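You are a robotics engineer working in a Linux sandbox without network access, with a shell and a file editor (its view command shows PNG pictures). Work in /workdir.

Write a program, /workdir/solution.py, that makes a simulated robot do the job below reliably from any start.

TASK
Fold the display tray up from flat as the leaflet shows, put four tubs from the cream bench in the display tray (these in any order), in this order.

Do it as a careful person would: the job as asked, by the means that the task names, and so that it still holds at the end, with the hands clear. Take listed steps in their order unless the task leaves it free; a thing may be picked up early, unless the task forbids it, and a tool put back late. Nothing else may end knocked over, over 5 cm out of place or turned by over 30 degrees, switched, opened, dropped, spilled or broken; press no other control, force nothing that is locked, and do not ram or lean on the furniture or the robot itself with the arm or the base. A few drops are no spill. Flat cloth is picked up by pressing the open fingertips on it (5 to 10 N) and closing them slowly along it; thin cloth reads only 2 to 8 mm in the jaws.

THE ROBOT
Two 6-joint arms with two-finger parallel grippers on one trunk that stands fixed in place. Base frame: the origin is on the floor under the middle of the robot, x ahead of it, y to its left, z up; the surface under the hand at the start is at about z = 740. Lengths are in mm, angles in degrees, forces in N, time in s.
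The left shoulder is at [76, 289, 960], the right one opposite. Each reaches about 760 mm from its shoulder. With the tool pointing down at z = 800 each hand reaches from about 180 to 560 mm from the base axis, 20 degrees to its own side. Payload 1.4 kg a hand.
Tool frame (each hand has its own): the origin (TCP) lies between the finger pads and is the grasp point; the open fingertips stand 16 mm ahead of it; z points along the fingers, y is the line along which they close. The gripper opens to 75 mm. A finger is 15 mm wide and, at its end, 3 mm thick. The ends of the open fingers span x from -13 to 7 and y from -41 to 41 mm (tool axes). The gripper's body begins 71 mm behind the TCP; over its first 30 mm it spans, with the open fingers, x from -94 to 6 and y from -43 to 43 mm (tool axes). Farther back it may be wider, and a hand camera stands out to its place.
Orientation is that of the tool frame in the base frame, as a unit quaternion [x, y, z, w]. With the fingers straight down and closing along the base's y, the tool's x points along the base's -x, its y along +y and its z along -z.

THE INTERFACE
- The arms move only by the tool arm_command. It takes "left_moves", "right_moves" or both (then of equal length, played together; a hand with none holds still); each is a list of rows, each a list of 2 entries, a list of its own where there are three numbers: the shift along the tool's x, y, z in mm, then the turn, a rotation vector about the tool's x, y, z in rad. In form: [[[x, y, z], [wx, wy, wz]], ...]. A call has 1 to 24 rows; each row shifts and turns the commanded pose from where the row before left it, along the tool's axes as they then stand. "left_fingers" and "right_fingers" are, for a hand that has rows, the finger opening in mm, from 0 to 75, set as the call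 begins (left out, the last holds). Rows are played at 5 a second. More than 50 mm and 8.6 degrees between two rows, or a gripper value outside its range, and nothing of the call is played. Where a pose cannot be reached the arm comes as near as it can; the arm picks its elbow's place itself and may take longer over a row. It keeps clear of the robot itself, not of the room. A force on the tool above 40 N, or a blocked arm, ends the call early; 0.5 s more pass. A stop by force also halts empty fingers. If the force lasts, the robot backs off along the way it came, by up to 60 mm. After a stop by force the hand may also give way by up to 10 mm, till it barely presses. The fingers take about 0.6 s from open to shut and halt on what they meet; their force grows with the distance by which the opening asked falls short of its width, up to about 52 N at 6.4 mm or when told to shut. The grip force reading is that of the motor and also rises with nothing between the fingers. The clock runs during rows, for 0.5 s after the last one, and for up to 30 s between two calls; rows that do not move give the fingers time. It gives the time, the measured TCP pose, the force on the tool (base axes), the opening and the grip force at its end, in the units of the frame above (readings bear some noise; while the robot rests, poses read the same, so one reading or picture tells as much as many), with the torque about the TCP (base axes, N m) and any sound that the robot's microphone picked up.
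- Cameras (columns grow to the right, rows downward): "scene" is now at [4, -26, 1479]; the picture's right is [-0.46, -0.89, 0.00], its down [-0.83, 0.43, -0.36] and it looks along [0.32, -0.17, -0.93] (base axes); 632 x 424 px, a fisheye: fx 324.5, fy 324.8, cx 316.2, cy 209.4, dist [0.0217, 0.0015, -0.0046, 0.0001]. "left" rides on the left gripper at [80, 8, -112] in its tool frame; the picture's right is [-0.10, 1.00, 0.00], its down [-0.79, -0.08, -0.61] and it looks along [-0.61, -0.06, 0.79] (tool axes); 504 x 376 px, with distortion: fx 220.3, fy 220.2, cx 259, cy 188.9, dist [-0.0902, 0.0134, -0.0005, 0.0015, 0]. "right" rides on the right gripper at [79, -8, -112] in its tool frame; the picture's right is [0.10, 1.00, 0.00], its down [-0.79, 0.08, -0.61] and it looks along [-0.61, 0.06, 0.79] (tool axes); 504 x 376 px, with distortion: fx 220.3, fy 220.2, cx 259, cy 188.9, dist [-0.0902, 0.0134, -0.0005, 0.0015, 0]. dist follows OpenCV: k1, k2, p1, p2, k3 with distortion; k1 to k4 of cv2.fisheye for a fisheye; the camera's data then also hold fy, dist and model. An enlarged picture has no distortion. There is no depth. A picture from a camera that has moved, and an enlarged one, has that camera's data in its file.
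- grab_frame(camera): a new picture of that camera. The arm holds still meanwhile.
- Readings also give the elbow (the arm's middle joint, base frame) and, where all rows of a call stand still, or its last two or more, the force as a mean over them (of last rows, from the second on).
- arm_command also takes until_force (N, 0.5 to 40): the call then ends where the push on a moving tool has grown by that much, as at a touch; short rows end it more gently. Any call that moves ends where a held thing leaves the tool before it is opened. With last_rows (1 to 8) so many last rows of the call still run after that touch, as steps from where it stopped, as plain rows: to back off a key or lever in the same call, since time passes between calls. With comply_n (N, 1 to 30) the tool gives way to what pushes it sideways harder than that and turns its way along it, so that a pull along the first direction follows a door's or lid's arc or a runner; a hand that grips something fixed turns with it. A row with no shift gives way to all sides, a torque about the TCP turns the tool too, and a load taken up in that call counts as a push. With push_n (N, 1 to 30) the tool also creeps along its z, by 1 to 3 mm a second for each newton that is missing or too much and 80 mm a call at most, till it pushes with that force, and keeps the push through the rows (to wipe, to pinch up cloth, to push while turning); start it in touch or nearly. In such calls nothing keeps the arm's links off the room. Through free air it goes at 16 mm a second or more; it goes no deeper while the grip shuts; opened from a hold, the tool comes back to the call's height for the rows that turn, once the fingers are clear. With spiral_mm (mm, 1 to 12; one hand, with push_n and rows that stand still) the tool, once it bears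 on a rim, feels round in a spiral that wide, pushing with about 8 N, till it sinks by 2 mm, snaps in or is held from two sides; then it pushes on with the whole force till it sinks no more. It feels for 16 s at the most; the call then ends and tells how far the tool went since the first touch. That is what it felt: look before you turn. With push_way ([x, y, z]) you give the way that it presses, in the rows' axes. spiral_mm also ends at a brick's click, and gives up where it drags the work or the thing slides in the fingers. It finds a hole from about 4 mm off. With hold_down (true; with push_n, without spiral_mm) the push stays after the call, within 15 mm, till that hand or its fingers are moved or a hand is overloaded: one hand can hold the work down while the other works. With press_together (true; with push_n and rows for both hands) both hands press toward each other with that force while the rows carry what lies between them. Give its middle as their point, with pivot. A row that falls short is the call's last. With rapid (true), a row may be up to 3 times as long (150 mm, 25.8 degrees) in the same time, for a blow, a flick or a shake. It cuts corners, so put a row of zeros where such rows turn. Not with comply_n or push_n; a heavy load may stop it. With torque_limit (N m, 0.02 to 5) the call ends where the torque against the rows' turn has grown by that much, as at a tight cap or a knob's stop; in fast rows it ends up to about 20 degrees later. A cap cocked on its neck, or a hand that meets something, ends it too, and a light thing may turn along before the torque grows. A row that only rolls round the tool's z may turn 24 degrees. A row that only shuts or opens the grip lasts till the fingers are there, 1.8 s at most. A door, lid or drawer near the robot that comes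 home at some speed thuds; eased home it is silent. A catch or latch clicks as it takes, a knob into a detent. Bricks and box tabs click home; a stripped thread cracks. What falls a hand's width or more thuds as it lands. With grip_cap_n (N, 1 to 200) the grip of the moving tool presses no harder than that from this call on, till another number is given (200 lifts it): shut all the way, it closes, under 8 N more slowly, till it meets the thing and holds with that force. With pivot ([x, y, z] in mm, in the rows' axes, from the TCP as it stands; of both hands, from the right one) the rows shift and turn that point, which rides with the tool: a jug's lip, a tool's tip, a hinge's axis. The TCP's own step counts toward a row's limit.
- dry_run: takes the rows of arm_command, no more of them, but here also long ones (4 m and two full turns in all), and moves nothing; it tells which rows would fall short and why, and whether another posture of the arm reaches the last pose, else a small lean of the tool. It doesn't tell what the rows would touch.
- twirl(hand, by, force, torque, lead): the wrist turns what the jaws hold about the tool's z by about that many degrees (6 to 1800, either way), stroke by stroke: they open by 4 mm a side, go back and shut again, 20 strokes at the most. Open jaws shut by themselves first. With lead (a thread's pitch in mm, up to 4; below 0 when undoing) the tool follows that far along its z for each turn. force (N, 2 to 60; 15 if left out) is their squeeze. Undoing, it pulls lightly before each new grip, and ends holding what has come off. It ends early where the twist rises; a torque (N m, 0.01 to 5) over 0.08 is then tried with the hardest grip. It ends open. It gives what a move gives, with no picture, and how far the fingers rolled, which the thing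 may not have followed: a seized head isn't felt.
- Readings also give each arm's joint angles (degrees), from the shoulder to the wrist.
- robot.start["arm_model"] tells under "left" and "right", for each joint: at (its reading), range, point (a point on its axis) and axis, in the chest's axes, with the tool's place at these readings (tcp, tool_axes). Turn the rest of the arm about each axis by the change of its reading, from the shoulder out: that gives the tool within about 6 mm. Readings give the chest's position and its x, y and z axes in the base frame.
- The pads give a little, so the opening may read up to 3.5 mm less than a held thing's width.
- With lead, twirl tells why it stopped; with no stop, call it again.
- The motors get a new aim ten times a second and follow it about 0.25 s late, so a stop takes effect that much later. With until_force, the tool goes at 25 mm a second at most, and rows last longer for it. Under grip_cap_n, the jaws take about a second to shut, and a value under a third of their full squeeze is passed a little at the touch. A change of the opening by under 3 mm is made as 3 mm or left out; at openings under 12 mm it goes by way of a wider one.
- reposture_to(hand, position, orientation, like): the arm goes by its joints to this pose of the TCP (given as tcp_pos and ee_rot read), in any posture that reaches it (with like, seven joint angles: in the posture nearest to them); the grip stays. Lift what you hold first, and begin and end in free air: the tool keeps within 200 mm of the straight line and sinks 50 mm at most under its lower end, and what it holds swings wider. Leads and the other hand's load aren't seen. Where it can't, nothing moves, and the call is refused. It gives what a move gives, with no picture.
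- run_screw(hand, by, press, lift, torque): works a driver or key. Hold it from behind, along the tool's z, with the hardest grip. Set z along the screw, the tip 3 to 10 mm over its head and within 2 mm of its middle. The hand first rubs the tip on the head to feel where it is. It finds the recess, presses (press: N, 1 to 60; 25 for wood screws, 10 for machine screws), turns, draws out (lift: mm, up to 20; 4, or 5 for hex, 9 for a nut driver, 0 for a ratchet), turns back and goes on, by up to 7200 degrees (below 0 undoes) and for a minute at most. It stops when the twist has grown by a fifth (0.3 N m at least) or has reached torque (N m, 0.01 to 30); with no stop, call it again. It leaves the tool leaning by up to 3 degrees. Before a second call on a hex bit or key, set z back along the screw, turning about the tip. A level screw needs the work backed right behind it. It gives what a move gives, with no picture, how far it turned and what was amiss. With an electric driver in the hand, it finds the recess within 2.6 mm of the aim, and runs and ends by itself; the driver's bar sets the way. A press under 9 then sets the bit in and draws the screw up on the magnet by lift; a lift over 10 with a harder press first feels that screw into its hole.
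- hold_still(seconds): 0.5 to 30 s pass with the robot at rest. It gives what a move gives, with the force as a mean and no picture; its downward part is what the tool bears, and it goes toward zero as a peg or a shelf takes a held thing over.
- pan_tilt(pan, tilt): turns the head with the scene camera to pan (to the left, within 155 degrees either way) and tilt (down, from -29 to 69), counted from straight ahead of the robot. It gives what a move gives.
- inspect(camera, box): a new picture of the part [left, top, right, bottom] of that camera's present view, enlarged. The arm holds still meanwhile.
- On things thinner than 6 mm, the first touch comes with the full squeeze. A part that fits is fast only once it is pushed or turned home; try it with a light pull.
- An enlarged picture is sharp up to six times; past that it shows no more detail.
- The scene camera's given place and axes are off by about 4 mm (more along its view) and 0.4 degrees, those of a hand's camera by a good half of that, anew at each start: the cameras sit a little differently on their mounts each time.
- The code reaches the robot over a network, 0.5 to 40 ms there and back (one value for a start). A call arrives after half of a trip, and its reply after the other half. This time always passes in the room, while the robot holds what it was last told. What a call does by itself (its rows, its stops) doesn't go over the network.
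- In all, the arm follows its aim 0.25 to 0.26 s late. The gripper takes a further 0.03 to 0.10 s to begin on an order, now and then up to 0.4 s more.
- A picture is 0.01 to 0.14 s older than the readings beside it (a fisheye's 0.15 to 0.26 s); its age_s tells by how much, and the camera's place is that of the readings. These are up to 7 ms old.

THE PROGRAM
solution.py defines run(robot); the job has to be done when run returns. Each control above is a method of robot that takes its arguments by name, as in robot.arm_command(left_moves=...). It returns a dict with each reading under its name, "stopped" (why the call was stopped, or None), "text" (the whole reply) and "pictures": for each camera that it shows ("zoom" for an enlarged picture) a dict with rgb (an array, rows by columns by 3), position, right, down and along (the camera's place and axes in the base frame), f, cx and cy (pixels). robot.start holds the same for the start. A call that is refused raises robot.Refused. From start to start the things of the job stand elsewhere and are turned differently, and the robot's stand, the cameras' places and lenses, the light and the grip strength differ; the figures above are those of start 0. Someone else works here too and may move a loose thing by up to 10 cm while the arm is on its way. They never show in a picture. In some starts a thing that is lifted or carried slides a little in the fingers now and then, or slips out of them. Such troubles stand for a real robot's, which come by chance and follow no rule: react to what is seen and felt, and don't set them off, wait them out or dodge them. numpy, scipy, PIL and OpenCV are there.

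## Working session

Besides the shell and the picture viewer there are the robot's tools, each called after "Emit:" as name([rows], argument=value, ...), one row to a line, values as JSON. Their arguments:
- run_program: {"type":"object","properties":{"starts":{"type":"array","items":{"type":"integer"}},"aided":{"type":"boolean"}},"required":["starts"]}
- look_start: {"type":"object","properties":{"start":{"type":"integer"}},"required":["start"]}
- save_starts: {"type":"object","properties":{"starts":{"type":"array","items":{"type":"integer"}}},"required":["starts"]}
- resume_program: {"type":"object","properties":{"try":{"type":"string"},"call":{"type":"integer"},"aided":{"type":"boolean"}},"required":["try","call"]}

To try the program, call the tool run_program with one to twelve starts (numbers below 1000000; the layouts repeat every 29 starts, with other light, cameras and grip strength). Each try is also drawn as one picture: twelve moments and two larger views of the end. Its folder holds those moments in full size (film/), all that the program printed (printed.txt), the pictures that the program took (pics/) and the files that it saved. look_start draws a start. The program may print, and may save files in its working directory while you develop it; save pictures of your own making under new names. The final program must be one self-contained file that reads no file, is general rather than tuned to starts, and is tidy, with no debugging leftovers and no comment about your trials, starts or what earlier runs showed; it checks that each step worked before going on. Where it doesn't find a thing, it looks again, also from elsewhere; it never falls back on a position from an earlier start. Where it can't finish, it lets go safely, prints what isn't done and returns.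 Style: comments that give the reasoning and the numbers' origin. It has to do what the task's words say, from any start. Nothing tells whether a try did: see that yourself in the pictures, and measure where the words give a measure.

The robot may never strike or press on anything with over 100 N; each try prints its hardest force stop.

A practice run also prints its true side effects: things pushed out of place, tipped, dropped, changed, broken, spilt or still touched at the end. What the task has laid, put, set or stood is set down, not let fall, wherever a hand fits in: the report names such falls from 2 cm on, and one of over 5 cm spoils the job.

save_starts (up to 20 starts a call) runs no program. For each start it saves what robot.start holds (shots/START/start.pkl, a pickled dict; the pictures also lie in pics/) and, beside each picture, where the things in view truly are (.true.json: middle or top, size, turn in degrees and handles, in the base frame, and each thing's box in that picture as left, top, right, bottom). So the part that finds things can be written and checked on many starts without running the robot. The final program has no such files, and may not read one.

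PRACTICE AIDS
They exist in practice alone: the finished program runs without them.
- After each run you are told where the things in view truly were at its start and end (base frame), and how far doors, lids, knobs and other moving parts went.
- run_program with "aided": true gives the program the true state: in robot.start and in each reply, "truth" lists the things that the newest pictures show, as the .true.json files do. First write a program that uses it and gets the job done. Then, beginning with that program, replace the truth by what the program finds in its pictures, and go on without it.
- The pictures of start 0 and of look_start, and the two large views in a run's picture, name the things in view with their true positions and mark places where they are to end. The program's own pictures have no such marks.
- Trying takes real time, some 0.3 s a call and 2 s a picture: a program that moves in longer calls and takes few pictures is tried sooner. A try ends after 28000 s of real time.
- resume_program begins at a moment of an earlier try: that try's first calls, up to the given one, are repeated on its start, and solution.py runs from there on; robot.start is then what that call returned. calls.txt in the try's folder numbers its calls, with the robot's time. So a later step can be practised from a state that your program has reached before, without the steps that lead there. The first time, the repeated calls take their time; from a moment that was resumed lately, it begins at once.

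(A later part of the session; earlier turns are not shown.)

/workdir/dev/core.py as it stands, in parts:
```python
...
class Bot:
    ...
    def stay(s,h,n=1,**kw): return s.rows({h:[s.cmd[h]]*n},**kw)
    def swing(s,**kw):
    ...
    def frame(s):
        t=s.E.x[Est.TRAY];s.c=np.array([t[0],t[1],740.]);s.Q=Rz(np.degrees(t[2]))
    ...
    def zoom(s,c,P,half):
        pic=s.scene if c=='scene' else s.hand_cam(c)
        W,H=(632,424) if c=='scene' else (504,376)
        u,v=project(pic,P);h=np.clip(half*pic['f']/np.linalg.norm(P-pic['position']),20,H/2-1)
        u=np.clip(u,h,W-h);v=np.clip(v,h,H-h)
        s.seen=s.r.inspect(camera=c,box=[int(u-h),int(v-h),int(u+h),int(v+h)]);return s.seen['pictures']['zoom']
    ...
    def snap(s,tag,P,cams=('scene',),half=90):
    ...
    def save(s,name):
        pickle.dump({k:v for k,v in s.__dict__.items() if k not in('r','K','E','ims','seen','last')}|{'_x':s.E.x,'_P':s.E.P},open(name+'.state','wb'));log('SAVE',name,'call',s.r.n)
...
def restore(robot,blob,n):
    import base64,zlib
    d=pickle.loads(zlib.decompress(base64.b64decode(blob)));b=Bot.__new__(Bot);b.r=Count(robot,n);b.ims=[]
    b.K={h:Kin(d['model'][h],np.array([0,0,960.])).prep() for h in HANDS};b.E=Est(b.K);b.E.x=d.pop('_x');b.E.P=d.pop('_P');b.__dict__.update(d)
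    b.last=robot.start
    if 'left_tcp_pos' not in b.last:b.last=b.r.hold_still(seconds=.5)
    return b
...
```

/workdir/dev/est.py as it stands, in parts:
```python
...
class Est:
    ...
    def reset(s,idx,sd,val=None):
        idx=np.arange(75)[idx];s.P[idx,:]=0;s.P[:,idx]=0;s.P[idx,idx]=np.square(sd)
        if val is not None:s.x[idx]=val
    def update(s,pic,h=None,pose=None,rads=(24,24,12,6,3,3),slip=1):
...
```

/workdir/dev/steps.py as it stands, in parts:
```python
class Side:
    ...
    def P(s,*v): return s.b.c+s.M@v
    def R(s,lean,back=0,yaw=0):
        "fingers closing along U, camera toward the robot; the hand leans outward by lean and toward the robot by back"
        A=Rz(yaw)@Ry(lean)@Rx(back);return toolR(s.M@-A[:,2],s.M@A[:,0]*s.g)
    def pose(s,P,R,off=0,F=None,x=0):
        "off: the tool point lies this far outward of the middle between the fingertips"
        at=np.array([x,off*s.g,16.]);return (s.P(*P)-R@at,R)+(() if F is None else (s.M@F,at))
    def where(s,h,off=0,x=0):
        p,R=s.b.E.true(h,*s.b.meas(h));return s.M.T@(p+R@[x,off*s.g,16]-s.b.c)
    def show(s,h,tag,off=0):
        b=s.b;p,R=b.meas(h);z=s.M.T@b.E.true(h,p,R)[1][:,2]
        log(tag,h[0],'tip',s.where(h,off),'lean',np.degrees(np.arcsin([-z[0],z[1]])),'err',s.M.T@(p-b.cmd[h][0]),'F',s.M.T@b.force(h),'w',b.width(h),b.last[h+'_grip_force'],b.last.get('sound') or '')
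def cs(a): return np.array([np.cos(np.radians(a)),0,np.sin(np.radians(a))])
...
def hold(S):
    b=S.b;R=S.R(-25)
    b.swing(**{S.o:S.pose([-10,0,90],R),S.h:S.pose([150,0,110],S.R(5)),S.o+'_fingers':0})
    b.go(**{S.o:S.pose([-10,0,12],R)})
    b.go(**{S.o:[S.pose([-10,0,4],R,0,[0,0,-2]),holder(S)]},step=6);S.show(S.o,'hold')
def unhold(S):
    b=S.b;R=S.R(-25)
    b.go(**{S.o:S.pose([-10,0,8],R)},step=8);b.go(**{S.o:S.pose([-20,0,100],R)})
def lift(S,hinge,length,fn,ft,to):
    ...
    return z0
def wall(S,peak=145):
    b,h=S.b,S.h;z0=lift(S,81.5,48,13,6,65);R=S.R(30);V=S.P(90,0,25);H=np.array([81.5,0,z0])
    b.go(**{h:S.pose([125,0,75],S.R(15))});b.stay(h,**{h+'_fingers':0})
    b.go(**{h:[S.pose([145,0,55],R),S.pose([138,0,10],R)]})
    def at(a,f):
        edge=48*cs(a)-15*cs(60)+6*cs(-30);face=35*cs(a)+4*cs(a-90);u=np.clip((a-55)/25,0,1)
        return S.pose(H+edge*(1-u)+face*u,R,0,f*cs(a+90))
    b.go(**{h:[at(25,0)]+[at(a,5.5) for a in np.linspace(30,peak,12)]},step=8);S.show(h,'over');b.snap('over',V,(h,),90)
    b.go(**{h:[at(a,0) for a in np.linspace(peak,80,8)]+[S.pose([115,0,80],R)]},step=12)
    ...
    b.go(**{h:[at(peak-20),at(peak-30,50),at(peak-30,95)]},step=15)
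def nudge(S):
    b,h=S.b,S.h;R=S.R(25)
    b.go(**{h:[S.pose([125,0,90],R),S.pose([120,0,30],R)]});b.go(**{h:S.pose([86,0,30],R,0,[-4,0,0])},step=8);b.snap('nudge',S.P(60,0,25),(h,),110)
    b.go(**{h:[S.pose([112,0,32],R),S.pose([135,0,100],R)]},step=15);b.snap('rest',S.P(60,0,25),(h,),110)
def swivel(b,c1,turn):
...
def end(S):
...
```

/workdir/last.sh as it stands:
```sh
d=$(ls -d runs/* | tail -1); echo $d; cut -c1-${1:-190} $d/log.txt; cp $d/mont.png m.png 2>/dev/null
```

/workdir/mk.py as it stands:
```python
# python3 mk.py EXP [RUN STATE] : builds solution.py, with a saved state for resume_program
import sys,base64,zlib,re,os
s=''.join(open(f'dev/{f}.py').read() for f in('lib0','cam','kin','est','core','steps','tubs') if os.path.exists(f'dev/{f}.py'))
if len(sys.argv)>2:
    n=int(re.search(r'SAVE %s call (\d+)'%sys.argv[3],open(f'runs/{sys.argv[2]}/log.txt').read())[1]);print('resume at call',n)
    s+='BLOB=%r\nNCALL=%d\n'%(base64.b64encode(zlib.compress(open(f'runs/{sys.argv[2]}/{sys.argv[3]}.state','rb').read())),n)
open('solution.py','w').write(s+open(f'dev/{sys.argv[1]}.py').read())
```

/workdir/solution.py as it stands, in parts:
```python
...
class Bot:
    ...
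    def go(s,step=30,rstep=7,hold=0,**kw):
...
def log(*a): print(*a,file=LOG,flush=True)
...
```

View /workdir/runs/036_start3/mont.png

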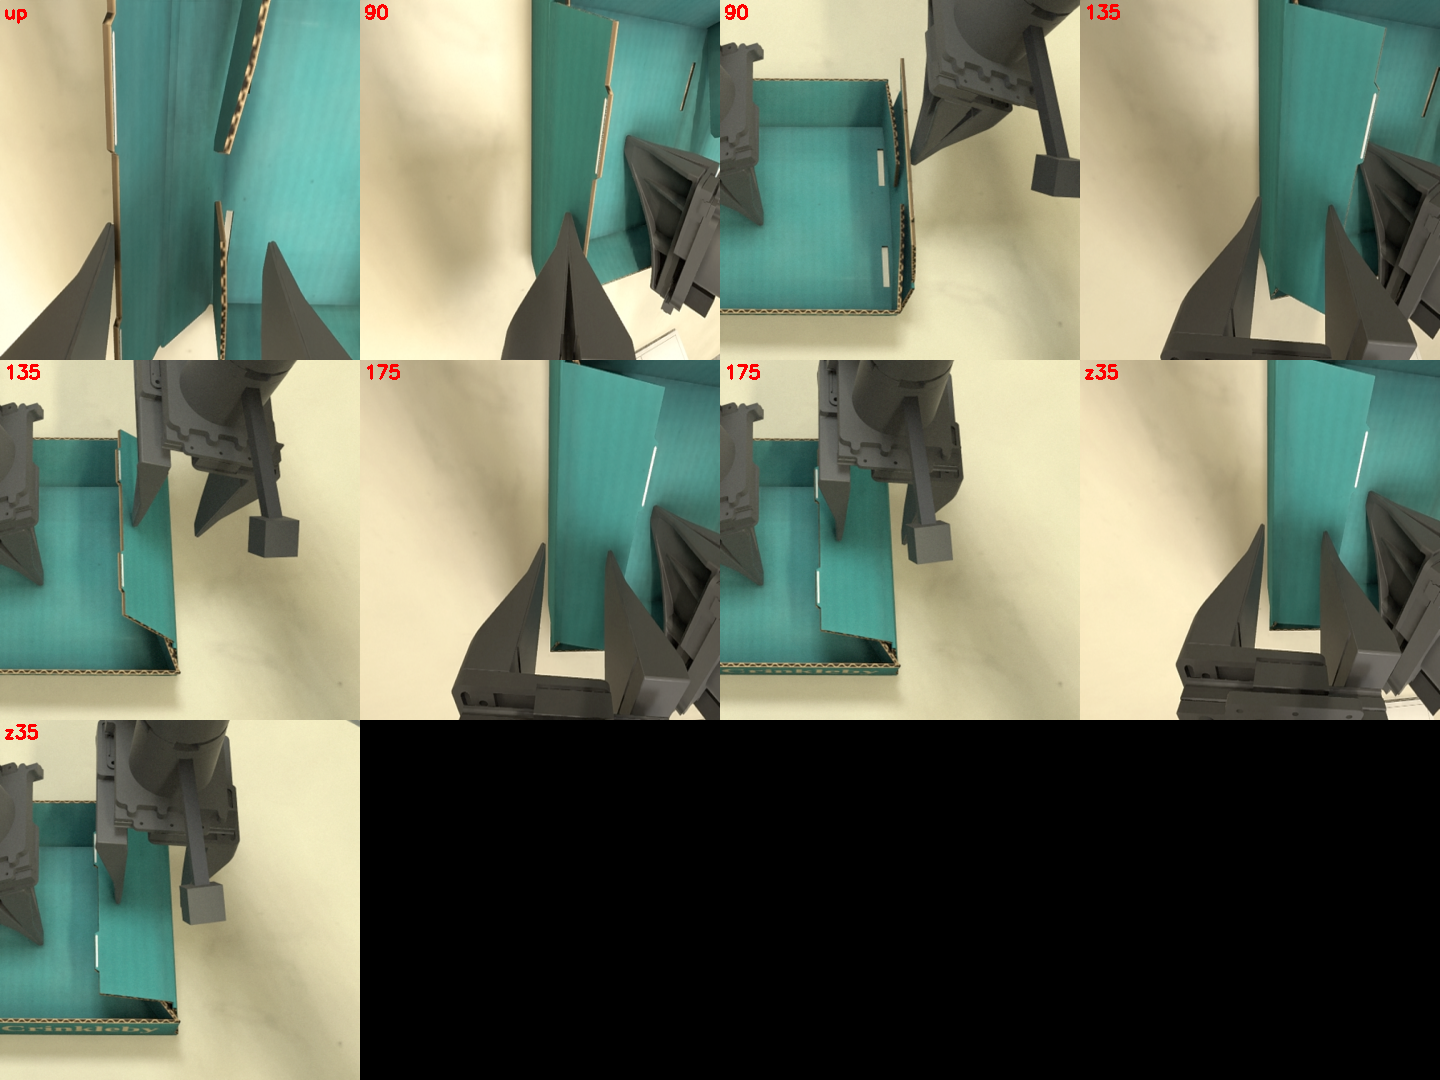

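```bash
cd /workdir && for r in 029 030 031 032 034; do echo == $r; cut -c1-230 runs/${r}_start3/log.txt | grep -v '^look\|^tips\|^flat' | tail -32; done
```

```text
== 029
arm [  0. 110.   0.]
press l tip [ -8.3 111.8   4.6] err [-1.4 -3.6 11.8] F [ 0.4 -0.3 17.3] w 0.0  
press r tip [  -3.4 -113.2    2.3] err [-0.   3.3  5.9] F [ 1.3  1.1 20.9] w 0.0  
dragged left [-2.8  4.8  4.1] [ 4.9 -5.4  8.3]
dragged right [-20.5  -3.3   4.2] [-8.1 -6.6 18.4]
guess [438.4   0.8] 16.23683396223771 of 20.953695078867085 from -13.810534676051597
SAVE poseA call 88
hold l tip [-13.6  -9.    2.1] lean [-24.4  -1. ] err [22.1 -5.2 28.7] F [ 0.3  0.2 24.2] w 0.0 22.7 
SAVE held call 92
down r tip [133.2  -3.5   1.6] lean [ 4.9 -0.7] err [ 0.2 -3.   4.5] F [-0.3  2.8 14.6] w 59.6 0.1 
push r tip [121.7  -4.6   2.9] lean [ 6.1 -0.5] err [32.2 -6.3 -1.8] F [12.7 -4.8  9. ] w 60.7 4.7 
up r tip [100.   -5.2  43.6] lean [ 3.5 -0.4] err [37.6 -6.7 -1.6] F [14.7 -3.1  7.6] w 60.9 5.0 
SNAP up ([444.0, -2.0, 741.0], 179.0, 0) {'back wall': 57.3, 'right back ear': 1.2, 'right front ear': 1.2}
SNAP second ([444.0, -2.0, 741.0], 179.0, 0) {'back wall': 25.5, 'right back ear': 1.2, 'right front ear': 1.2}
SAVE secondright call 100
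130 r tip [60.6 -0.9 31.6] lean [30.4  0.2] err [ 3.9 -0.2  0.9] F [ 4.3 -4.6  5.5] w 0.0 0.1 
SNAP 130 ([444.0, -2.0, 741.0], 179.0, 0) {'back wall': 125.2, 'right back ear': 0.7, 'right front ear': 1.2}
over r tip [52.2 -2.2 21.6] lean [30.5 -0.9] err [ 0.7 -0.7 13.1] F [ 9.4 -0.8 20.8] w 0.0 0.6 
SNAP over ([444.0, -2.0, 741.0], 179.0, 0) {'back wall': 143.8, 'left back ear': -17.5, 'right back ear': -17.5, 'right front ear': 1.2}
SNAP rest ([444.0, -1.0, 741.0], 179.0, 0) {'back wall': 74.1, 'left back ear': -8.7, 'right back ear': -8.7, 'right front ear': 1.2}
SAVE wall1 call 106
== 030
SNAP ear ([444.0, -1.0, 741.0], 179.0, 0) {'right back ear': -8.7, 'back wall': 74.1, 'right front ear': 1.2}
ear r tip [  66.7 -138.5   22.3] lean [ 8.6 -1. ] err [14.5 -6.6 -1.7] F [ 7.4 -1.7  4.9] w 0.0 0.1 
SNAP 60 ([444.0, -1.0, 742.0], 179.0, 0) {'right back ear': 14.6, 'right wall top': -2.0, 'right outer wall': -1.1, 'back wall': 101.3, 'right front ear': 1.2}
ear r tip [  68.8 -126.8   27.5] lean [ 6.9 -9. ] err [ 24.6 -40.8   3.1] F [  7.2 -14.8   3. ] w 0.0 0.1 
SNAP 120 ([444.0, -1.0, 742.0], 179.0, 0) {'right back ear': 14.5, 'right outer wall': -2.5, 'right wall top': -2.0, 'back wall': 105.6, 'left outer wall': 0.7, 'right front ear': 1.2}
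ear r tip [  76.4 -102.1   28.9] lean [ 7.7 -9. ] err [ 20.9 -39.1   4.5] F [  7.  -11.2   3.6] w 0.0 0.1 
SNAP 145.0 ([447.0, -1.0, 742.0], 180.0, 0) {'right back ear': 14.3, 'right outer wall': -0.9, 'back wall': 100.8, 'right wall top': -2.0, 'left outer wall': 0.7, 'right front ear': 1.1}
SNAP rest ([449.0, -1.0, 741.0], -180.0, 0) {'back wall': 74.2, 'right wall top': -1.5, 'right front ear': 1.1}
SNAP ear ([449.0, -1.0, 741.0], -180.0, 0) {'left back ear': -8.7, 'back wall': 74.2, 'right wall top': -1.5, 'right front ear': 1.1}
ear r tip [ 60.2 130.   25.6] lean [ 9.6 22.3] err [8.3 8.4 1.5] F [2.  6.1 0.9] w 0.0 0.1 
SNAP 60 ([449.0, -1.0, 741.0], -180.0, 0) {'left back ear': 31.0, 'back wall': 93.0, 'right wall top': -1.5, 'right front ear': 1.0}
ear r tip [ 48.3 100.2  31. ] lean [ 9.5 26.6] err [ 4.1 25.4  6.7] F [-0.4 10.6 -0.2] w 0.0 0.4 
SNAP 120 ([442.0, 2.0, 741.0], -180.0, 0) {'left back ear': 84.4, 'back wall': 91.6, 'right wall top': -1.3, 'right front ear': 1.0}
ear r tip [55.7 61.4 24.1] lean [11. 22.] err [0.7 7.2 0. ] F [-2.6  6.1 -2.3] w 0.0 0.0 
SNAP 145.0 ([442.0, 2.0, 741.0], -180.0, 0) {'left back ear': 158.8, 'back wall': 70.0, 'right wall top': -1.3, 'right front ear': 1.0}
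SNAP rest ([442.0, 2.0, 741.0], -180.0, 0) {'left back ear': 81.0, 'back wall': 64.4, 'right wall top': -1.3, 'right front ear': 1.0}
SAVE ears call 126
== 031
!! None ["right hand out of reach, approached as far as the arm can: row 8 (row 8: the arm would meet the robot's body; short by 8.0 mm and 0.0 degrees)"]
SNAP ear ([444.0, -1.0, 741.0], 179.0, 0) {'right back ear': -8.7, 'back wall': 74.1, 'right front ear': 1.2}
!! None ["right hand out of reach, approached as far as the arm can: row 1 (row 1: the arm would meet the robot's body; short by 13.0 mm and 1.0 degrees)"]
ear r tip [ 116.2 -152.3   44.8] lean [26.1 19.8] err [0. 0. 0.] F [1.5 0.5 2.8] w 0.0 0.1 
SNAP 60 ([444.0, -1.0, 741.0], 179.0, 0) {'right back ear': -8.7, 'back wall': 74.1, 'right front ear': 1.2}
!! None ["right hand out of reach, approached as far as the arm can: row 2 (row 2: the arm would meet the robot's body; short by 10.0 mm and 1.0 degrees)"]
ear r tip [ 108.8 -148.2   40.9] lean [24.5 20.2] err [0. 0. 0.] F [ 2.  -2.3  0.5] w 0.0 0.0 
SNAP 120 ([444.0, -1.0, 741.0], 179.0, 0) {'right back ear': -8.7, 'back wall': 74.1, 'right front ear': 1.2}
!! stopped in row 10 (right hand): the force on the tool passed its limit at 44 N (the readings are from after the stop); the commanded pose is now the measured one []
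ear r tip [  48.6 -135.4   34.2] lean [17.7  6.7] err [0. 0. 0.] F [ 0.4  0.4 11.1] w 0.0 0.0 
SNAP 150.0 ([444.0, -1.0, 743.0], 179.0, 1) {'right back ear': 6.4, 'right wall top': -2.0, 'right outer wall': -4.4, 'back wall': 132.1, 'left outer wall': 1.0, 'right front ear': 1.2, 'left front ear': 0.9}
!! stopped in row 6 (right hand): the force on the tool passed its limit at 48 N (the readings are from after the stop); the commanded pose is now the measured one []
SNAP rest ([444.0, -1.0, 743.0], 179.0, 1) {'right back ear': 6.0, 'right wall top': -2.0, 'right outer wall': -4.3, 'back wall': 133.2, 'left outer wall': 1.0, 'right front ear': 1.2, 'left front ear': 0.9}
SNAP ear ([533.0, 28.0, 741.0], -168.0, 0) {'back wall': 74.4, 'left back ear': -8.3}
ear r tip [ 40.4 122.1  14.5] lean [18.5 19.1] err [ 1.4 -0.4 -4.7] F [-0.9  2.  -1.1] w 0.0 0.0 
SNAP 60 ([525.0, 45.0, 741.0], -169.0, 0) {'back wall': 75.0, 'left back ear': -8.3}
ear r tip [36.8 66.3 12.2] lean [ 9.8 18.9] err [ 0.5 -1.  -5.5] F [-3.   5.5 -1.7] w 0.0 0.2 
SNAP 120 ([514.0, 64.0, 741.0], -173.0, 0) {'back wall': 74.4, 'left back ear': -8.3}
ear r tip [58.4 44.7 12.6] lean [ 6.1 19.5] err [ 2.2 -0.1 -5.4] F [-2.4  4.7 -3.4] w 0.0 0.0 
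SNAP 150.0 ([514.0, 64.0, 741.0], -173.0, 0) {'back wall': 74.4, 'left back ear': -8.3}
SNAP rest ([514.0, 64.0, 741.0], -173.0, 0) {'back wall': 74.4, 'left back ear': -8.3}
SAVE ears call 126
== 032
SNAP ear ([444.0, -1.0, 741.0], 179.0, 0) {'right back ear': -8.7, 'back wall': 74.1, 'right front ear': 1.2}
ear r tip [  30.3 -141.4   22.4] lean [16.8 -0.1] err [-3.3 -5.4  1.5] F [ 1.3 -3.2  3.3] w 0.0 1.1 
SNAP 60 ([444.0, -1.0, 741.0], 179.0, 0) {'right back ear': 59.5, 'back wall': 89.5, 'right front ear': 1.2}
ear r tip [ 36.1 -83.1  22.1] lean [10.7  0.9] err [-1.8 -1.3  2.7] F [ 1.2 -3.7  4.5] w 0.0 0.0 
SNAP 120 ([444.0, -1.0, 741.0], 179.0, 0) {'right back ear': 134.7, 'back wall': 92.2, 'right front ear': 1.2}
ear r tip [ 57.2 -70.   20. ] lean [7.7 0.3] err [-0.4 -1.5  0.8] F [ 2.2 -2.9  1.5] w 0.0 0.0 
SNAP 150.0 ([444.0, -1.0, 741.0], 179.0, 0) {'right back ear': 158.6, 'back wall': 77.1, 'right front ear': 1.2}
SNAP rest ([444.0, -2.0, 741.0], 179.0, 0) {'right back ear': 82.0, 'back wall': 68.9, 'right front ear': 1.2}
SNAP ear ([444.0, -2.0, 741.0], 179.0, 0) {'left back ear': -8.7, 'back wall': 68.9, 'right back ear': 81.8, 'right front ear': 1.2}
ear r tip [ 34.7 123.9  19.6] lean [14.5 19.2] err [0.7 0.9 0.5] F [-2.6  8.  -1. ] w 0.0 0.1 
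SNAP 60 ([444.0, -2.0, 741.0], 179.0, 0) {'left back ear': 67.0, 'back wall': 85.0, 'right back ear': 81.8, 'right front ear': 1.2}
ear r tip [37.7 68.8 17.5] lean [ 9.1 19.2] err [-1.3  0.5 -0.2] F [-2.6  6.9 -0.6] w 0.0 0.0 
SNAP 120 ([444.0, -2.0, 741.0], 179.0, 0) {'left back ear': 142.7, 'back wall': 79.8, 'right back ear': 81.8, 'right front ear': 1.2}
ear r tip [58.4 54.8 17.5] lean [ 6.7 19.5] err [-0.1  0.3 -0.6] F [-2.5  5.9 -1.5] w 0.0 0.0 
SNAP 150.0 ([444.0, -2.0, 741.0], 179.0, 0) {'left back ear': 156.8, 'back wall': 66.6, 'right back ear': 81.8, 'right front ear': 1.2}
SNAP rest ([444.0, -2.0, 741.0], 179.0, 0) {'left back ear': 80.1, 'back wall': 65.0, 'right back ear': 81.8, 'right front ear': 1.2}
SAVE ears call 126
== 034
hold r tip [-13.9  -6.7  -1.6] lean [-24.7  -1.2] err [22.9  0.1 24.2] F [-1.5  2.4 29.2] w 0.0 0.0 
ear l tip [ 54.3 -70.4  20.7] lean [7.9 0.6] err [-3.6 -0.3  6.5] F [ 1.4 -3.9  4.5] w 0.0 0.1 
SNAP nudge ([445.0, 0.0, 741.0], 179.0, 0) {'front wall': 91.6, 'back wall': 74.7, 'right back ear': 81.7, 'left back ear': 79.6, 'right front ear': 78.3, 'left front ear': 76.4}
SNAP rest ([445.0, 0.0, 741.0], 179.0, 0) {'back wall': 74.7, 'right back ear': 81.7, 'left back ear': 79.6, 'front wall': 70.6, 'right front ear': 78.3, 'left front ear': 76.4}
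SAVE sides call 176
swivel 5 30
grip r tip [ 83.4 -46.2  27. ] lean [ 5.2 30.4] err [-2.8  1.7  2.1] F [-1.6  2.7  3.6] w 2.4 22.3 
SNAP turned ([433.0, -2.0, 742.0], -91.0, 0) {'right back ear': 81.6, 'back wall': 84.4, 'right front ear': 78.0, 'left back ear': 79.5, 'front wall': 70.4, 'left front ear': 76.2}
guess [433.5   0.9 740. ] 88.16758238931675
SNAP B ([432.0, -3.0, 741.0], -90.0, 0) {'right front ear': 78.0, 'left front ear': 76.2}
(153, 219)
[433.8  -4.1 740. ] [89.1 75.5 86.6 84.6 73.  80.  80.   0.   0.   0.   0.   0.   0. ]
SAVE poseB call 186
```

```bash
cd /workdir && cat > dev/e16.py <<'EOF'
def run(robot):
    b=restore(robot,BLOB,NCALL)
    S=Side(b,'right');h=S.h;R=S.R(30);H=np.array([81.5,0,1.6]);V=S.P(60,0,15)
    b.go(**{h:[S.pose([125,0,85],R),S.pose([115,0,40],R)],h+'_fingers':0})
    def at(a,f,r=38): return S.pose(H+r*cs(a)+4*cs(a-90),R,0,f*cs(a+90))
    b.go(**{h:[at(a,5) for a in np.linspace(70,140,8)]},step=8)
    for a,f in((148,12),(155,20),(162,28)):
        b.go(**{h:at(a,f)},step=4);S.show(h,'over');b.snap('f%d'%f,V,('scene',),130)
    b.go(**{h:[at(a,0) for a in np.linspace(150,80,8)]+[S.pose([115,0,80],R)]},step=12);b.snap('rest',V,('scene',),130)
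EOF
python3 mk.py e16 029_start3 wall1
```

```text
resume at call 106
```

Emit:
resume_program(try="029_start3", call=106, aided=true)

```text
start 3: the program ran to its end; ended at 161 s after 10 calls; force stops 0; side effects: tub tray is still touched; picture: runs/038_start3/film.png
truly, at the start (base frame, mm): display tray middle [435.0, -38.0, 741.0], turned 167.0 degrees; tub middle [502.0, 242.0, 780.0], turned -120.0 degrees; display tray inside top [434.0, -42.0, 743.0], turned 167.0 degrees; tub middle [570.0, -294.0, 780.0], turned -97.0 degrees; tub middle [582.0, 367.0, 780.0], turned -109.0 degrees; tub middle [374.0, -246.0, 780.0], turned -115.0 degrees; display tray back wall middle [411.0, -141.0, 741.0], turned to 0.0 degrees (shut 90.0, open 0.0); display tray right back ear middle [293.0, -112.0, 741.0], turned to -0.0 degrees (shut 90.0, open 0.0); display tray right outer wall middle [325.0, -12.0, 741.0], turned to 0.0 degrees (shut 90.0, open 0.0); display tray right wall top middle [299.0, -6.0, 741.0], turned to 0.0 degrees (shut 90.0, open 0.0); display tray left back ear middle [529.0, -168.0, 741.0], turned to 0.0 degrees (shut 90.0, open 0.0); display tray right inner wall middle [273.0, 0.0, 741.0], turned to 0.0 degrees (shut 90.0, open 0.0); display tray left outer wall middle [544.0, -64.0, 741.0], turned to 0.0 degrees (shut 90.0, open 0.0); display tray left wall top middle [571.0, -70.0, 741.0], turned to 0.0 degrees (shut 90.0, open 0.0); display tray front wall middle [459.0, 65.0, 741.0], turned to 0.0 degrees (shut 90.0, open 0.0); display tray left inner wall middle [597.0, -77.0, 741.0], turned to 0.0 degrees (shut 90.0, open 0.0)
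truly, at the end (base frame, mm): display tray middle [444.0, -1.0, 741.0], turned 179.0 degrees; tub middle [403.0, -435.0, 780.0], turned -147.0 degrees; display tray inside top [444.0, -5.0, 743.0], turned 179.0 degrees; tub middle [392.0, 433.0, 780.0], turned -79.0 degrees; tub middle [496.0, -434.0, 780.0], turned -115.0 degrees; tub middle [485.0, 442.0, 780.0], turned -98.0 degrees; display tray back wall middle [443.0, -83.0, 766.0], turned to 89.6 degrees (shut 90.0, open 0.0); display tray front wall middle [446.0, 104.0, 742.0], turned to 0.0 degrees (shut 90.0, open 0.0); display tray right outer wall middle [332.0, 0.0, 742.0], turned to 0.0 degrees (shut 90.0, open 0.0); display tray left outer wall middle [557.0, -3.0, 742.0], turned to 0.0 degrees (shut 90.0, open 0.0); display tray left back ear middle [556.0, -107.0, 764.0], turned to -38.6 degrees (shut 90.0, open 0.0); display tray right back ear middle [330.0, -104.0, 764.0], turned to -38.6 degrees (shut 90.0, open 0.0); display tray right wall top middle [304.0, 0.0, 742.0], turned to -0.0 degrees (shut 90.0, open 0.0); display tray right front ear middle [324.0, 104.0, 742.0], turned to 1.2 degrees (shut 90.0, open 0.0); display tray left wall top middle [584.0, -3.0, 742.0], turned to -0.0 degrees (shut 90.0, open 0.0); display tray left front ear middle [567.0, 101.0, 742.0], turned to 0.1 degrees (shut 90.0, open 0.0)
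truly, parts that move: display tray back wall turns from 90 (shut) to 0 (open) degrees: 0 at the start, 0 to 161.4 on the way, 89.6 at the end; display tray right back ear turns from 90 (shut) to 0 (open) degrees: -0 at the start, -78.9 to -0 on the way, -38.6 at the end; display tray right outer wall turns from 90 (shut) to 0 (open) degrees: 0 at the start, 0 to 0 on the way, 0 at the end; display tray right wall top turns from 90 (shut) to 0 (open) degrees: 0 at the start, 0 to 0 on the way, -0 at the end; display tray left back ear turns from 90 (shut) to 0 (open) degrees: 0 at the start, -78.9 to 0 on the way, -38.6 at the end; display tray right inner wall turns from 90 (shut) to 0 (open) degrees: 0 at the start, 0 to 0 on the way, 0 at the end; display tray left outer wall turns from 90 (shut) to 0 (open) degrees: 0 at the start, 0 to 0 on the way, 0 at the end; display tray left wall top turns from 90 (shut) to 0 (open) degrees: 0 at the start, 0 to 0 on the way, -0 at the end
```

```bash
cd /workdir && sh last.sh 260
```

```text
runs/038_start3
over r tip [48.8 -2.6 25. ] lean [31.  -0.2] err [ 0.1 -0.5  7.5] F [ 8.3 -3.4 13.4] w 0.0 0.0 
SNAP f12 ([444.0, -1.0, 741.0], 179.0, 0) {'back wall': 144.7, 'left back ear': -21.8, 'right back ear': -21.8, 'right front ear': 1.2}
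over r tip [46.2 -3.5 19.1] lean [31.  -0.4] err [-4.7  0.6 14.6] F [ 8.4  3.3 20.3] w 0.0 0.0 
SNAP f20 ([444.0, -1.0, 741.0], 179.0, 0) {'back wall': 152.3, 'left back ear': -46.0, 'right back ear': -46.0, 'right front ear': 1.2}
over r tip [45.  -4.7 11.5] lean [30.5 -0.5] err [-13.9   1.6  22.9] F [ 9.   0.2 29.9] w 0.0 0.0 
SNAP f28 ([444.0, -1.0, 741.0], 179.0, 0) {'back wall': 161.4, 'left back ear': -78.8, 'right back ear': -78.8, 'right front ear': 1.2}
SNAP rest ([444.0, -1.0, 741.0], 179.0, 0) {'back wall': 89.6, 'left back ear': -38.6, 'right back ear': -38.6, 'right front ear': 1.2}
```

```bash
cd /workdir
python3 - <<'EOF'
s=open('dev/steps.py').read()
a=s.index('def wall(');c=s.index('def nudge(')
s=s[:a]+'''def wall(S,peak=161):
    b,h=S.b,S.h;z0=lift(S,81.5,48,13,6,65);R=S.R(30);V=S.P(90,0,25);H=np.array([81.5,0,z0])
    b.go(**{h:S.pose([125,0,75],S.R(15))});b.stay(h,**{h+'_fingers':0})
    b.go(**{h:[S.pose([145,0,55],R),S.pose([138,0,10],R)]})
    def at(a,f):
        edge=48*cs(a)-15*cs(60)+6*cs(-30);face=37*cs(a)+4*cs(a-90);u=np.clip((a-55)/25,0,1)
        return S.pose(H+edge*(1-u)+face*u,R,0,f*cs(a+90))
    b.go(**{h:[at(25,0)]+[at(a,5.5) for a in np.linspace(30,140,12)]+[at(148,12),at(157,22)]},step=8);a=157
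    for _ in range(4):
        u,_,z=S.where(h)-H;t=np.degrees(np.arctan2(z,u));S.show(h,'over %.1f'%t)
        if t>peak-1.2:break
        a+=min(.7*(peak-t),4);b.go(**{h:at(a,22+(a-157)*1.1)},step=4)
    b.snap('over',V,('scene',),130)
    b.go(**{h:[at(a,0) for a in np.linspace(150,80,8)]+[S.pose([115,0,80],R)]},step=12);b.snap('rest',V,('scene',),130)
def ear(S,v,peak=150):
    "v: +1 for the far ear, -1 for the near one"
    b,h=S.b,S.h;z=15;V=S.P(70,85*v,25);back=20 if v>0 else 0;lead=15 if v>0 else 28
    def at(a,z=z,d=0,f=0):
        c,s_=np.cos(np.radians(a)),np.sin(np.radians(a));l=np.interp(a,[0,90,150],[52,54,47])
        return S.pose([np.interp(a,[0,90,150],[90,85,78])-l*s_+d,v*(85+l*c+lead*np.interp(a,[-80,-10],[0,1])),z],S.R(np.interp(a,[0,90,150],[20,12,8]),back),0,f*np.array([-c,-v*s_,0]))
    b.go(**{h:[at(-80,85),at(-80,z)]})
    b.go(**{h:[at(a,f=1.5) for a in np.linspace(-70,peak,23)]},step=12);S.show(h,'ear');b.snap('ear',V,('scene',),130)
    b.go(**{h:[at(peak-20),at(peak-30,50),at(peak-30,95)]},step=15)
'''+s[c:]
s=s.replace("b.snap('nudge',S.P(60,0,25),(h,),110)","b.snap('nudge',S.P(60,0,25),('scene',),110)").replace("b.snap('rest',S.P(60,0,25),(h,),110)","b.snap('rest',S.P(60,0,25),('scene',),110)")
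open('dev/steps.py','w').write(s)
EOF
cat dev/e1[1-4].py; cat > dev/e17.py <<'EOF'
def run(robot):
    b=restore(robot,BLOB,NCALL)
    S=Side(b,'right')
    wall(S);b.save('wall1');ear(S,1);ear(S,-1);nudge(S);b.save('ears1')
EOF
python3 mk.py e17 029_start3 held
```

```text
def run(robot):
    b=restore(robot,BLOB,NCALL)
    for c1,turn in(([465,0.],-35),([465,0.],-35),([465,0.],-35),([465,0.],-35),([465,0.],-35),([450,0.],None)):
        drag(b,np.array(c1),turn or (-np.degrees(b.E.x[56])+90)%180-90)
    b.save('poseA')
REC=[]
def run(robot):
    b=Bot(Count(robot));old=b.rows
    def rows(paths,**kw):
        c0=dict(b.cmd);r=old(paths,**kw)
        for h,L in paths.items():REC.append((h,np.array([b.K[h].solve(*t) for t in [c0[h]]+L]),b.K[h].solve(*b.meas(h)),b.force(h),r,b.last[h+'_joint angles']))
        pickle.dump((REC,b.model),open('rec.pkl','wb'));return r
    b.rows=rows;b.calibrate()
    rng=np.random.default_rng(0)
    for i in range(14):
        T={}
        for h in HANDS:
            while 1:
                P=np.array([rng.uniform(300,540),SIDE[h]*rng.uniform(100,250),rng.uniform(860,900)]);R=Rx(-SIDE[h]*rng.uniform(0,25))@Ry(-rng.uniform(0,20))@Rz(rng.uniform(-20,20))@DOWN
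                if b.K[h].slack(P,R)>8:break
            T[h]=(P,R)
        b.swing(**T)
        for j in range(2):
            d={h:unit(rng.normal(size=3))*[20,15,12] for h in HANDS};b.go(**{h:(T[h][0]+d[h],T[h][1]) for h in HANDS},step=7)
def hinge(b,**kw):
    for n,(a,sd) in kw.items():b.E.reset([57+HINGES.index(n)],np.radians([sd]),np.radians([a]))
def run(robot):
    b=restore(robot,BLOB,NCALL)
    S=Side(b,'left');hold(S);ear(S,-1);nudge(S);unhold(S)
    b.swing(left=b.park['left']);b.save('sides')
    swivel(b,[430,0],90);b.swing(**b.park);b.snap('B',b.c,('scene',),235)
    hinge(b,N=(73,4),F=(73,4),NL=(80,5),NR=(80,5),FL=(80,5),FR=(80,5))
    log(b.E.update(b.zoom('scene',b.c,235),rads=(12,6,3,3)));b.frame();log(b.c,np.degrees(b.E.x[56:69]));b.save('poseB')
def run(robot):
    b=restore(robot,BLOB,NCALL)
    S=Side(b,'right');end(S);b.save('end1')
resume at call 92
```

Emit:
resume_program(try="029_start3", call=92, aided=true)

```text
start 3: the program ran to its end; ended at 181 s after 28 calls; force stops 0; side effects: tub tray is still touched; picture: runs/039_start3/film.png
truly, at the start (base frame, mm): display tray middle [435.0, -38.0, 741.0], turned 167.0 degrees; tub middle [502.0, 242.0, 780.0], turned -120.0 degrees; display tray inside top [434.0, -42.0, 743.0], turned 167.0 degrees; tub middle [570.0, -294.0, 780.0], turned -97.0 degrees; tub middle [582.0, 367.0, 780.0], turned -109.0 degrees; tub middle [374.0, -246.0, 780.0], turned -115.0 degrees; display tray back wall middle [411.0, -141.0, 741.0], turned to 0.0 degrees (shut 90.0, open 0.0); display tray right back ear middle [293.0, -112.0, 741.0], turned to -0.0 degrees (shut 90.0, open 0.0); display tray right outer wall middle [325.0, -12.0, 741.0], turned to 0.0 degrees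 (shut 90.0, open 0.0); display tray right wall top middle [299.0, -6.0, 741.0], turned to 0.0 degrees (shut 90.0, open 0.0); display tray left back ear middle [529.0, -168.0, 741.0], turned to 0.0 degrees (shut 90.0, open 0.0); display tray right inner wall middle [273.0, 0.0, 741.0], turned to 0.0 degrees (shut 90.0, open 0.0); display tray left outer wall middle [544.0, -64.0, 741.0], turned to 0.0 degrees (shut 90.0, open 0.0); display tray left wall top middle [571.0, -70.0, 741.0], turned to 0.0 degrees (shut 90.0, open 0.0); display tray front wall middle [459.0, 65.0, 741.0], turned to 0.0 degrees (shut 90.0, open 0.0); display tray left inner wall middle [597.0, -77.0, 741.0], turned to 0.0 degrees (shut 90.0, open 0.0)
truly, at the end (base frame, mm): display tray middle [444.0, -1.0, 741.0], turned 179.0 degrees; tub middle [403.0, -435.0, 780.0], turned -147.0 degrees; display tray inside top [444.0, -5.0, 743.0], turned 179.0 degrees; tub middle [392.0, 433.0, 780.0], turned -79.0 degrees; tub middle [496.0, -434.0, 780.0], turned -115.0 degrees; tub middle [485.0, 442.0, 780.0], turned -98.0 degrees; display tray front wall middle [446.0, 104.0, 742.0], turned to 0.0 degrees (shut 90.0, open 0.0); display tray back wall middle [443.0, -85.0, 766.0], turned to 84.6 degrees (shut 90.0, open 0.0); display tray right back ear middle [356.0, -48.0, 768.0], turned to 85.4 degrees (shut 90.0, open 0.0); display tray right outer wall middle [332.0, 0.0, 741.0], turned to 0.0 degrees (shut 90.0, open 0.0); display tray left back ear middle [530.0, -50.0, 768.0], turned to 88.0 degrees (shut 90.0, open 0.0); display tray left outer wall middle [557.0, -3.0, 741.0], turned to 0.0 degrees (shut 90.0, open 0.0); display tray right wall top middle [304.0, 0.0, 742.0],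 turned to -0.0 degrees (shut 90.0, open 0.0); display tray right front ear middle [324.0, 104.0, 742.0], turned to 1.1 degrees (shut 90.0, open 0.0); display tray left wall top middle [584.0, -3.0, 742.0], turned to 0.0 degrees (shut 90.0, open 0.0); display tray left front ear middle [567.0, 101.0, 742.0], turned to 0.1 degrees (shut 90.0, open 0.0)
truly, parts that move: display tray back wall turns from 90 (shut) to 0 (open) degrees: 0 at the start, -0.1 to 160.9 on the way, 84.6 at the end; display tray right back ear turns from 90 (shut) to 0 (open) degrees: -0 at the start, -77.5 to 165.3 on the way, 85.4 at the end; display tray right outer wall turns from 90 (shut) to 0 (open) degrees: 0 at the start, 0 to 0.6 on the way, 0 at the end; display tray right wall top turns from 90 (shut) to 0 (open) degrees: 0 at the start, 0 to 0 on the way, -0 at the end; display tray left back ear turns from 90 (shut) to 0 (open) degrees: 0 at the start, -77.5 to 172 on the way, 88 at the end; display tray right inner wall turns from 90 (shut) to 0 (open) degrees: 0 at the start, 0 to 0 on the way, -0 at the end; display tray left outer wall turns from 90 (shut) to 0 (open) degrees: 0 at the start, 0 to 0.1 on the way, 0 at the end; display tray left wall top turns from 90 (shut) to 0 (open) degrees: 0 at the start, 0 to 0 on the way, 0 at the end
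```

```bash
cd /workdir && sh last.sh 260
```

```text
runs/039_start3
down r tip [132.6  -2.7   1.5] lean [ 5.2 -0.4] err [-0.4 -2.3  4.5] F [ 2.2 -2.7 13.2] w 59.8 0.1 
push r tip [121.6  -3.8   2.5] lean [ 5.8 -0.5] err [32.  -5.8 -2.1] F [12.6 -4.3  9.5] w 60.7 4.6 
up r tip [100.3  -4.7  43.4] lean [ 3.1 -0.7] err [37.9 -6.2 -2. ] F [14.8 -3.3  9.7] w 60.9 5.0 
SNAP up ([444.0, -2.0, 741.0], 179.0, 0) {'back wall': 56.7, 'right back ear': 1.2, 'right front ear': 1.2}
over 152.3 r tip [51.4 -2.1 17.3] lean [30.2 -0.4] err [-2.1  2.5 17.4] F [10.8  2.4 25.5] w 0.0 0.8 
over 163.7 r tip [48.8 -2.5 11.1] lean [30.3 -0.2] err [-9.4  3.3 20.1] F [10.7  3.  26.1] w 0.0 0.1 
SNAP over ([444.0, -1.0, 741.0], 179.0, 0) {'back wall': 160.9, 'left back ear': -77.5, 'right back ear': -77.5, 'right front ear': 1.2}
SNAP rest ([444.0, -1.0, 741.0], 179.0, 0) {'back wall': 83.7, 'left back ear': -36.9, 'right back ear': -36.9, 'right front ear': 1.2}
SAVE wall1 call 106
ear r tip [59.  56.5 12.3] lean [ 7.  19.5] err [ 0.   0.1 -0.7] F [-4.2  4.9 -1.3] w 0.0 0.0 
SNAP ear ([444.0, -1.0, 741.0], 179.0, 0) {'left back ear': 172.0, 'back wall': 82.3, 'right front ear': 1.2}
ear r tip [ 59.1 -71.5  13.1] lean [7.5 0.4] err [ 1.  -1.2 -1.1] F [ 2.6 -4.8  1.4] w 0.0 0.1 
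SNAP ear ([444.0, -1.0, 741.0], 179.0, 0) {'right back ear': 165.2, 'back wall': 78.4, 'left back ear': 88.0, 'right front ear': 1.1}
SNAP nudge ([444.0, -1.0, 741.0], 179.0, 0) {'back wall': 91.6, 'left back ear': 88.0, 'right back ear': 85.4, 'right front ear': 1.1}
SNAP rest ([444.0, -1.0, 741.0], 179.0, 0) {'back wall': 84.6, 'right back ear': 85.4, 'left back ear': 88.0, 'right front ear': 1.1}
SAVE ears1 call 120
```

```bash
cd /workdir && cat > dev/e17.py <<'EOF'
def hinge(b,**kw):
    for n,(a,sd) in kw.items():b.E.reset([57+HINGES.index(n)],np.radians([sd]),np.radians([a]))
def run(robot):
    b=restore(robot,BLOB,NCALL)
    S=Side(b,'right');unhold(S);b.swing(left=S.pose([-150,0,110],S.R(-5)))
    S=Side(b,'left');hold(S)
    wall(S);ear(S,1,143);ear(S,-1,143);nudge(S);unhold(S)
    b.swing(left=b.park['left']);b.save('sides')
    swivel(b,[430,0],90);b.swing(**b.park);b.snap('B',b.c,('scene',),235)
    hinge(b,N=(84,3),F=(84,3),NL=(84,4),NR=(84,4),FL=(84,4),FR=(84,4))
    log(b.E.update(b.zoom('scene',b.c,235),rads=(12,6,3,3)));b.frame();log(b.c,np.degrees(b.E.x[56:69]));b.save('poseB')
    S=Side(b,'right');hold(S);b.save('held');end(S);b.save('end1')
EOF
python3 mk.py e17 039_start3 ears1
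```

```text
resume at call 120
```

Emit:
resume_program(try="039_start3", call=120, aided=true)

```text
start 3: the program crashed; ended at 304 s after 76 calls; force stops 1, the hardest at 40 N; side effects: tub tray is still touched; tub tray right side is still touched; tub tray right inner is still touched; picture: runs/040_start3/film.png
truly, at the start (base frame, mm): display tray middle [435.0, -38.0, 741.0], turned 167.0 degrees; tub middle [502.0, 242.0, 780.0], turned -120.0 degrees; display tray inside top [434.0, -42.0, 743.0], turned 167.0 degrees; tub middle [570.0, -294.0, 780.0], turned -97.0 degrees; tub middle [582.0, 367.0, 780.0], turned -109.0 degrees; tub middle [374.0, -246.0, 780.0], turned -115.0 degrees; display tray back wall middle [411.0, -141.0, 741.0], turned to 0.0 degrees (shut 90.0, open 0.0); display tray right back ear middle [293.0, -112.0, 741.0], turned to -0.0 degrees (shut 90.0, open 0.0); display tray right outer wall middle [325.0, -12.0, 741.0], turned to 0.0 degrees (shut 90.0, open 0.0); display tray right wall top middle [299.0, -6.0, 741.0], turned to 0.0 degrees (shut 90.0, open 0.0); display tray left back ear middle [529.0, -168.0, 741.0], turned to 0.0 degrees (shut 90.0, open 0.0); display tray right inner wall middle [273.0, 0.0, 741.0], turned to 0.0 degrees (shut 90.0, open 0.0); display tray left outer wall middle [544.0, -64.0, 741.0], turned to 0.0 degrees (shut 90.0, open 0.0); display tray left wall top middle [571.0, -70.0, 741.0], turned to 0.0 degrees (shut 90.0, open 0.0); display tray front wall middle [459.0, 65.0, 741.0], turned to 0.0 degrees (shut 90.0, open 0.0); display tray left inner wall middle [597.0, -77.0, 741.0], turned to 0.0 degrees (shut 90.0, open 0.0)
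truly, at the end (base frame, mm): display tray middle [434.0, -4.0, 742.0], turned -91.0 degrees; tub middle [403.0, -435.0, 780.0], turned -147.0 degrees; display tray inside top [438.0, -4.0, 743.0], turned -91.0 degrees; tub middle [392.0, 433.0, 780.0], turned -79.0 degrees; tub middle [496.0, -434.0, 780.0], turned -115.0 degrees; display tray right inner wall middle [433.0, -78.0, 768.0], turned to 65.4 degrees (shut 90.0, open 0.0); display tray right outer wall middle [433.0, -93.0, 766.0], turned to 88.7 degrees (shut 90.0, open 0.0); display tray right wall top middle [433.0, -90.0, 790.0], turned to 94.5 degrees (shut 90.0, open 0.0); display tray right back ear middle [480.0, -90.0, 767.0], turned to 89.5 degrees (shut 90.0, open 0.0); display tray right front ear middle [387.0, -89.0, 767.0], turned to 89.5 degrees (shut 90.0, open 0.0); display tray front wall middle [351.0, -3.0, 766.0], turned to 86.0 degrees (shut 90.0, open 0.0); display tray left front ear middle [388.0, 86.0, 767.0], turned to 82.7 degrees (shut 90.0, open 0.0); display tray left back ear middle [482.0, 82.0, 767.0], turned to 87.8 degrees (shut 90.0, open 0.0); display tray back wall middle [517.0, -5.0, 766.0], turned to 86.0 degrees (shut 90.0, open 0.0); display tray left outer wall middle [435.0, 108.0, 742.0], turned to 0.7 degrees (shut 90.0, open 0.0); display tray left wall top middle [436.0, 136.0, 742.0], turned to -0.0 degrees (shut 90.0, open 0.0)
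truly, parts that move: display tray back wall turns from 90 (shut) to 0 (open) degrees: 0 at the start, 0 to 160.9 on the way, 86 at the end; display tray right back ear turns from 90 (shut) to 0 (open) degrees: -0 at the start, -77.5 to 165.3 on the way, 89.5 at the end; display tray right outer wall turns from 90 (shut) to 0 (open) degrees: 0 at the start, 0 to 91.9 on the way, 88.7 at the end; display tray right wall top turns from 90 (shut) to 0 (open) degrees: 0 at the start, 0 to 98 on the way, 94.5 at the end; display tray left back ear turns from 90 (shut) to 0 (open) degrees: 0 at the start, -77.5 to 172 on the way, 87.8 at the end; display tray right inner wall turns from 90 (shut) to 0 (open) degrees: 0 at the start, 0 to 65.4 on the way, 65.4 at the end; display tray left outer wall turns from 90 (shut) to 0 (open) degrees: 0 at the start, 0 to 0.7 on the way, 0.7 at the end; display tray left wall top turns from 90 (shut) to 0 (open) degrees: 0 at the start, 0 to 0 on the way, -0 at the end
Traceback (most recent call last):
  File "solution.py", line 569, in run
    S=Side(b,'right');hold(S);b.save('held');end(S);b.save('end1')
                                             ~~~^^^
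  File "solution.py", line 464, in end
    roll(S)
    ~~~~^^^
  File "solution.py", line 472, in roll
    b.go(**{h:S.pose([84,0,16],S.R(0)),h+'_fingers':0},step=3,grip_cap_n=30,hold=4);S.show(h,'pinch');b.snap('pinch',V,(h,'scene'),100)
    ~~~~^^^^^^^^^^^^^^^^^^^^^^^^^^^^^^^^^^^^^^^^^^^^^^^^^^^^^^^^^^^^^^^^^^^^^^^^^^^
  File "solution.py", line 282, in go
    return s.rows(paths,**kw)
           ~~~~~~^^^^^^^^^^^^
  File "solution.py", line 258, in rows
    raise RuntimeError('stopped')
RuntimeError: stopped
```

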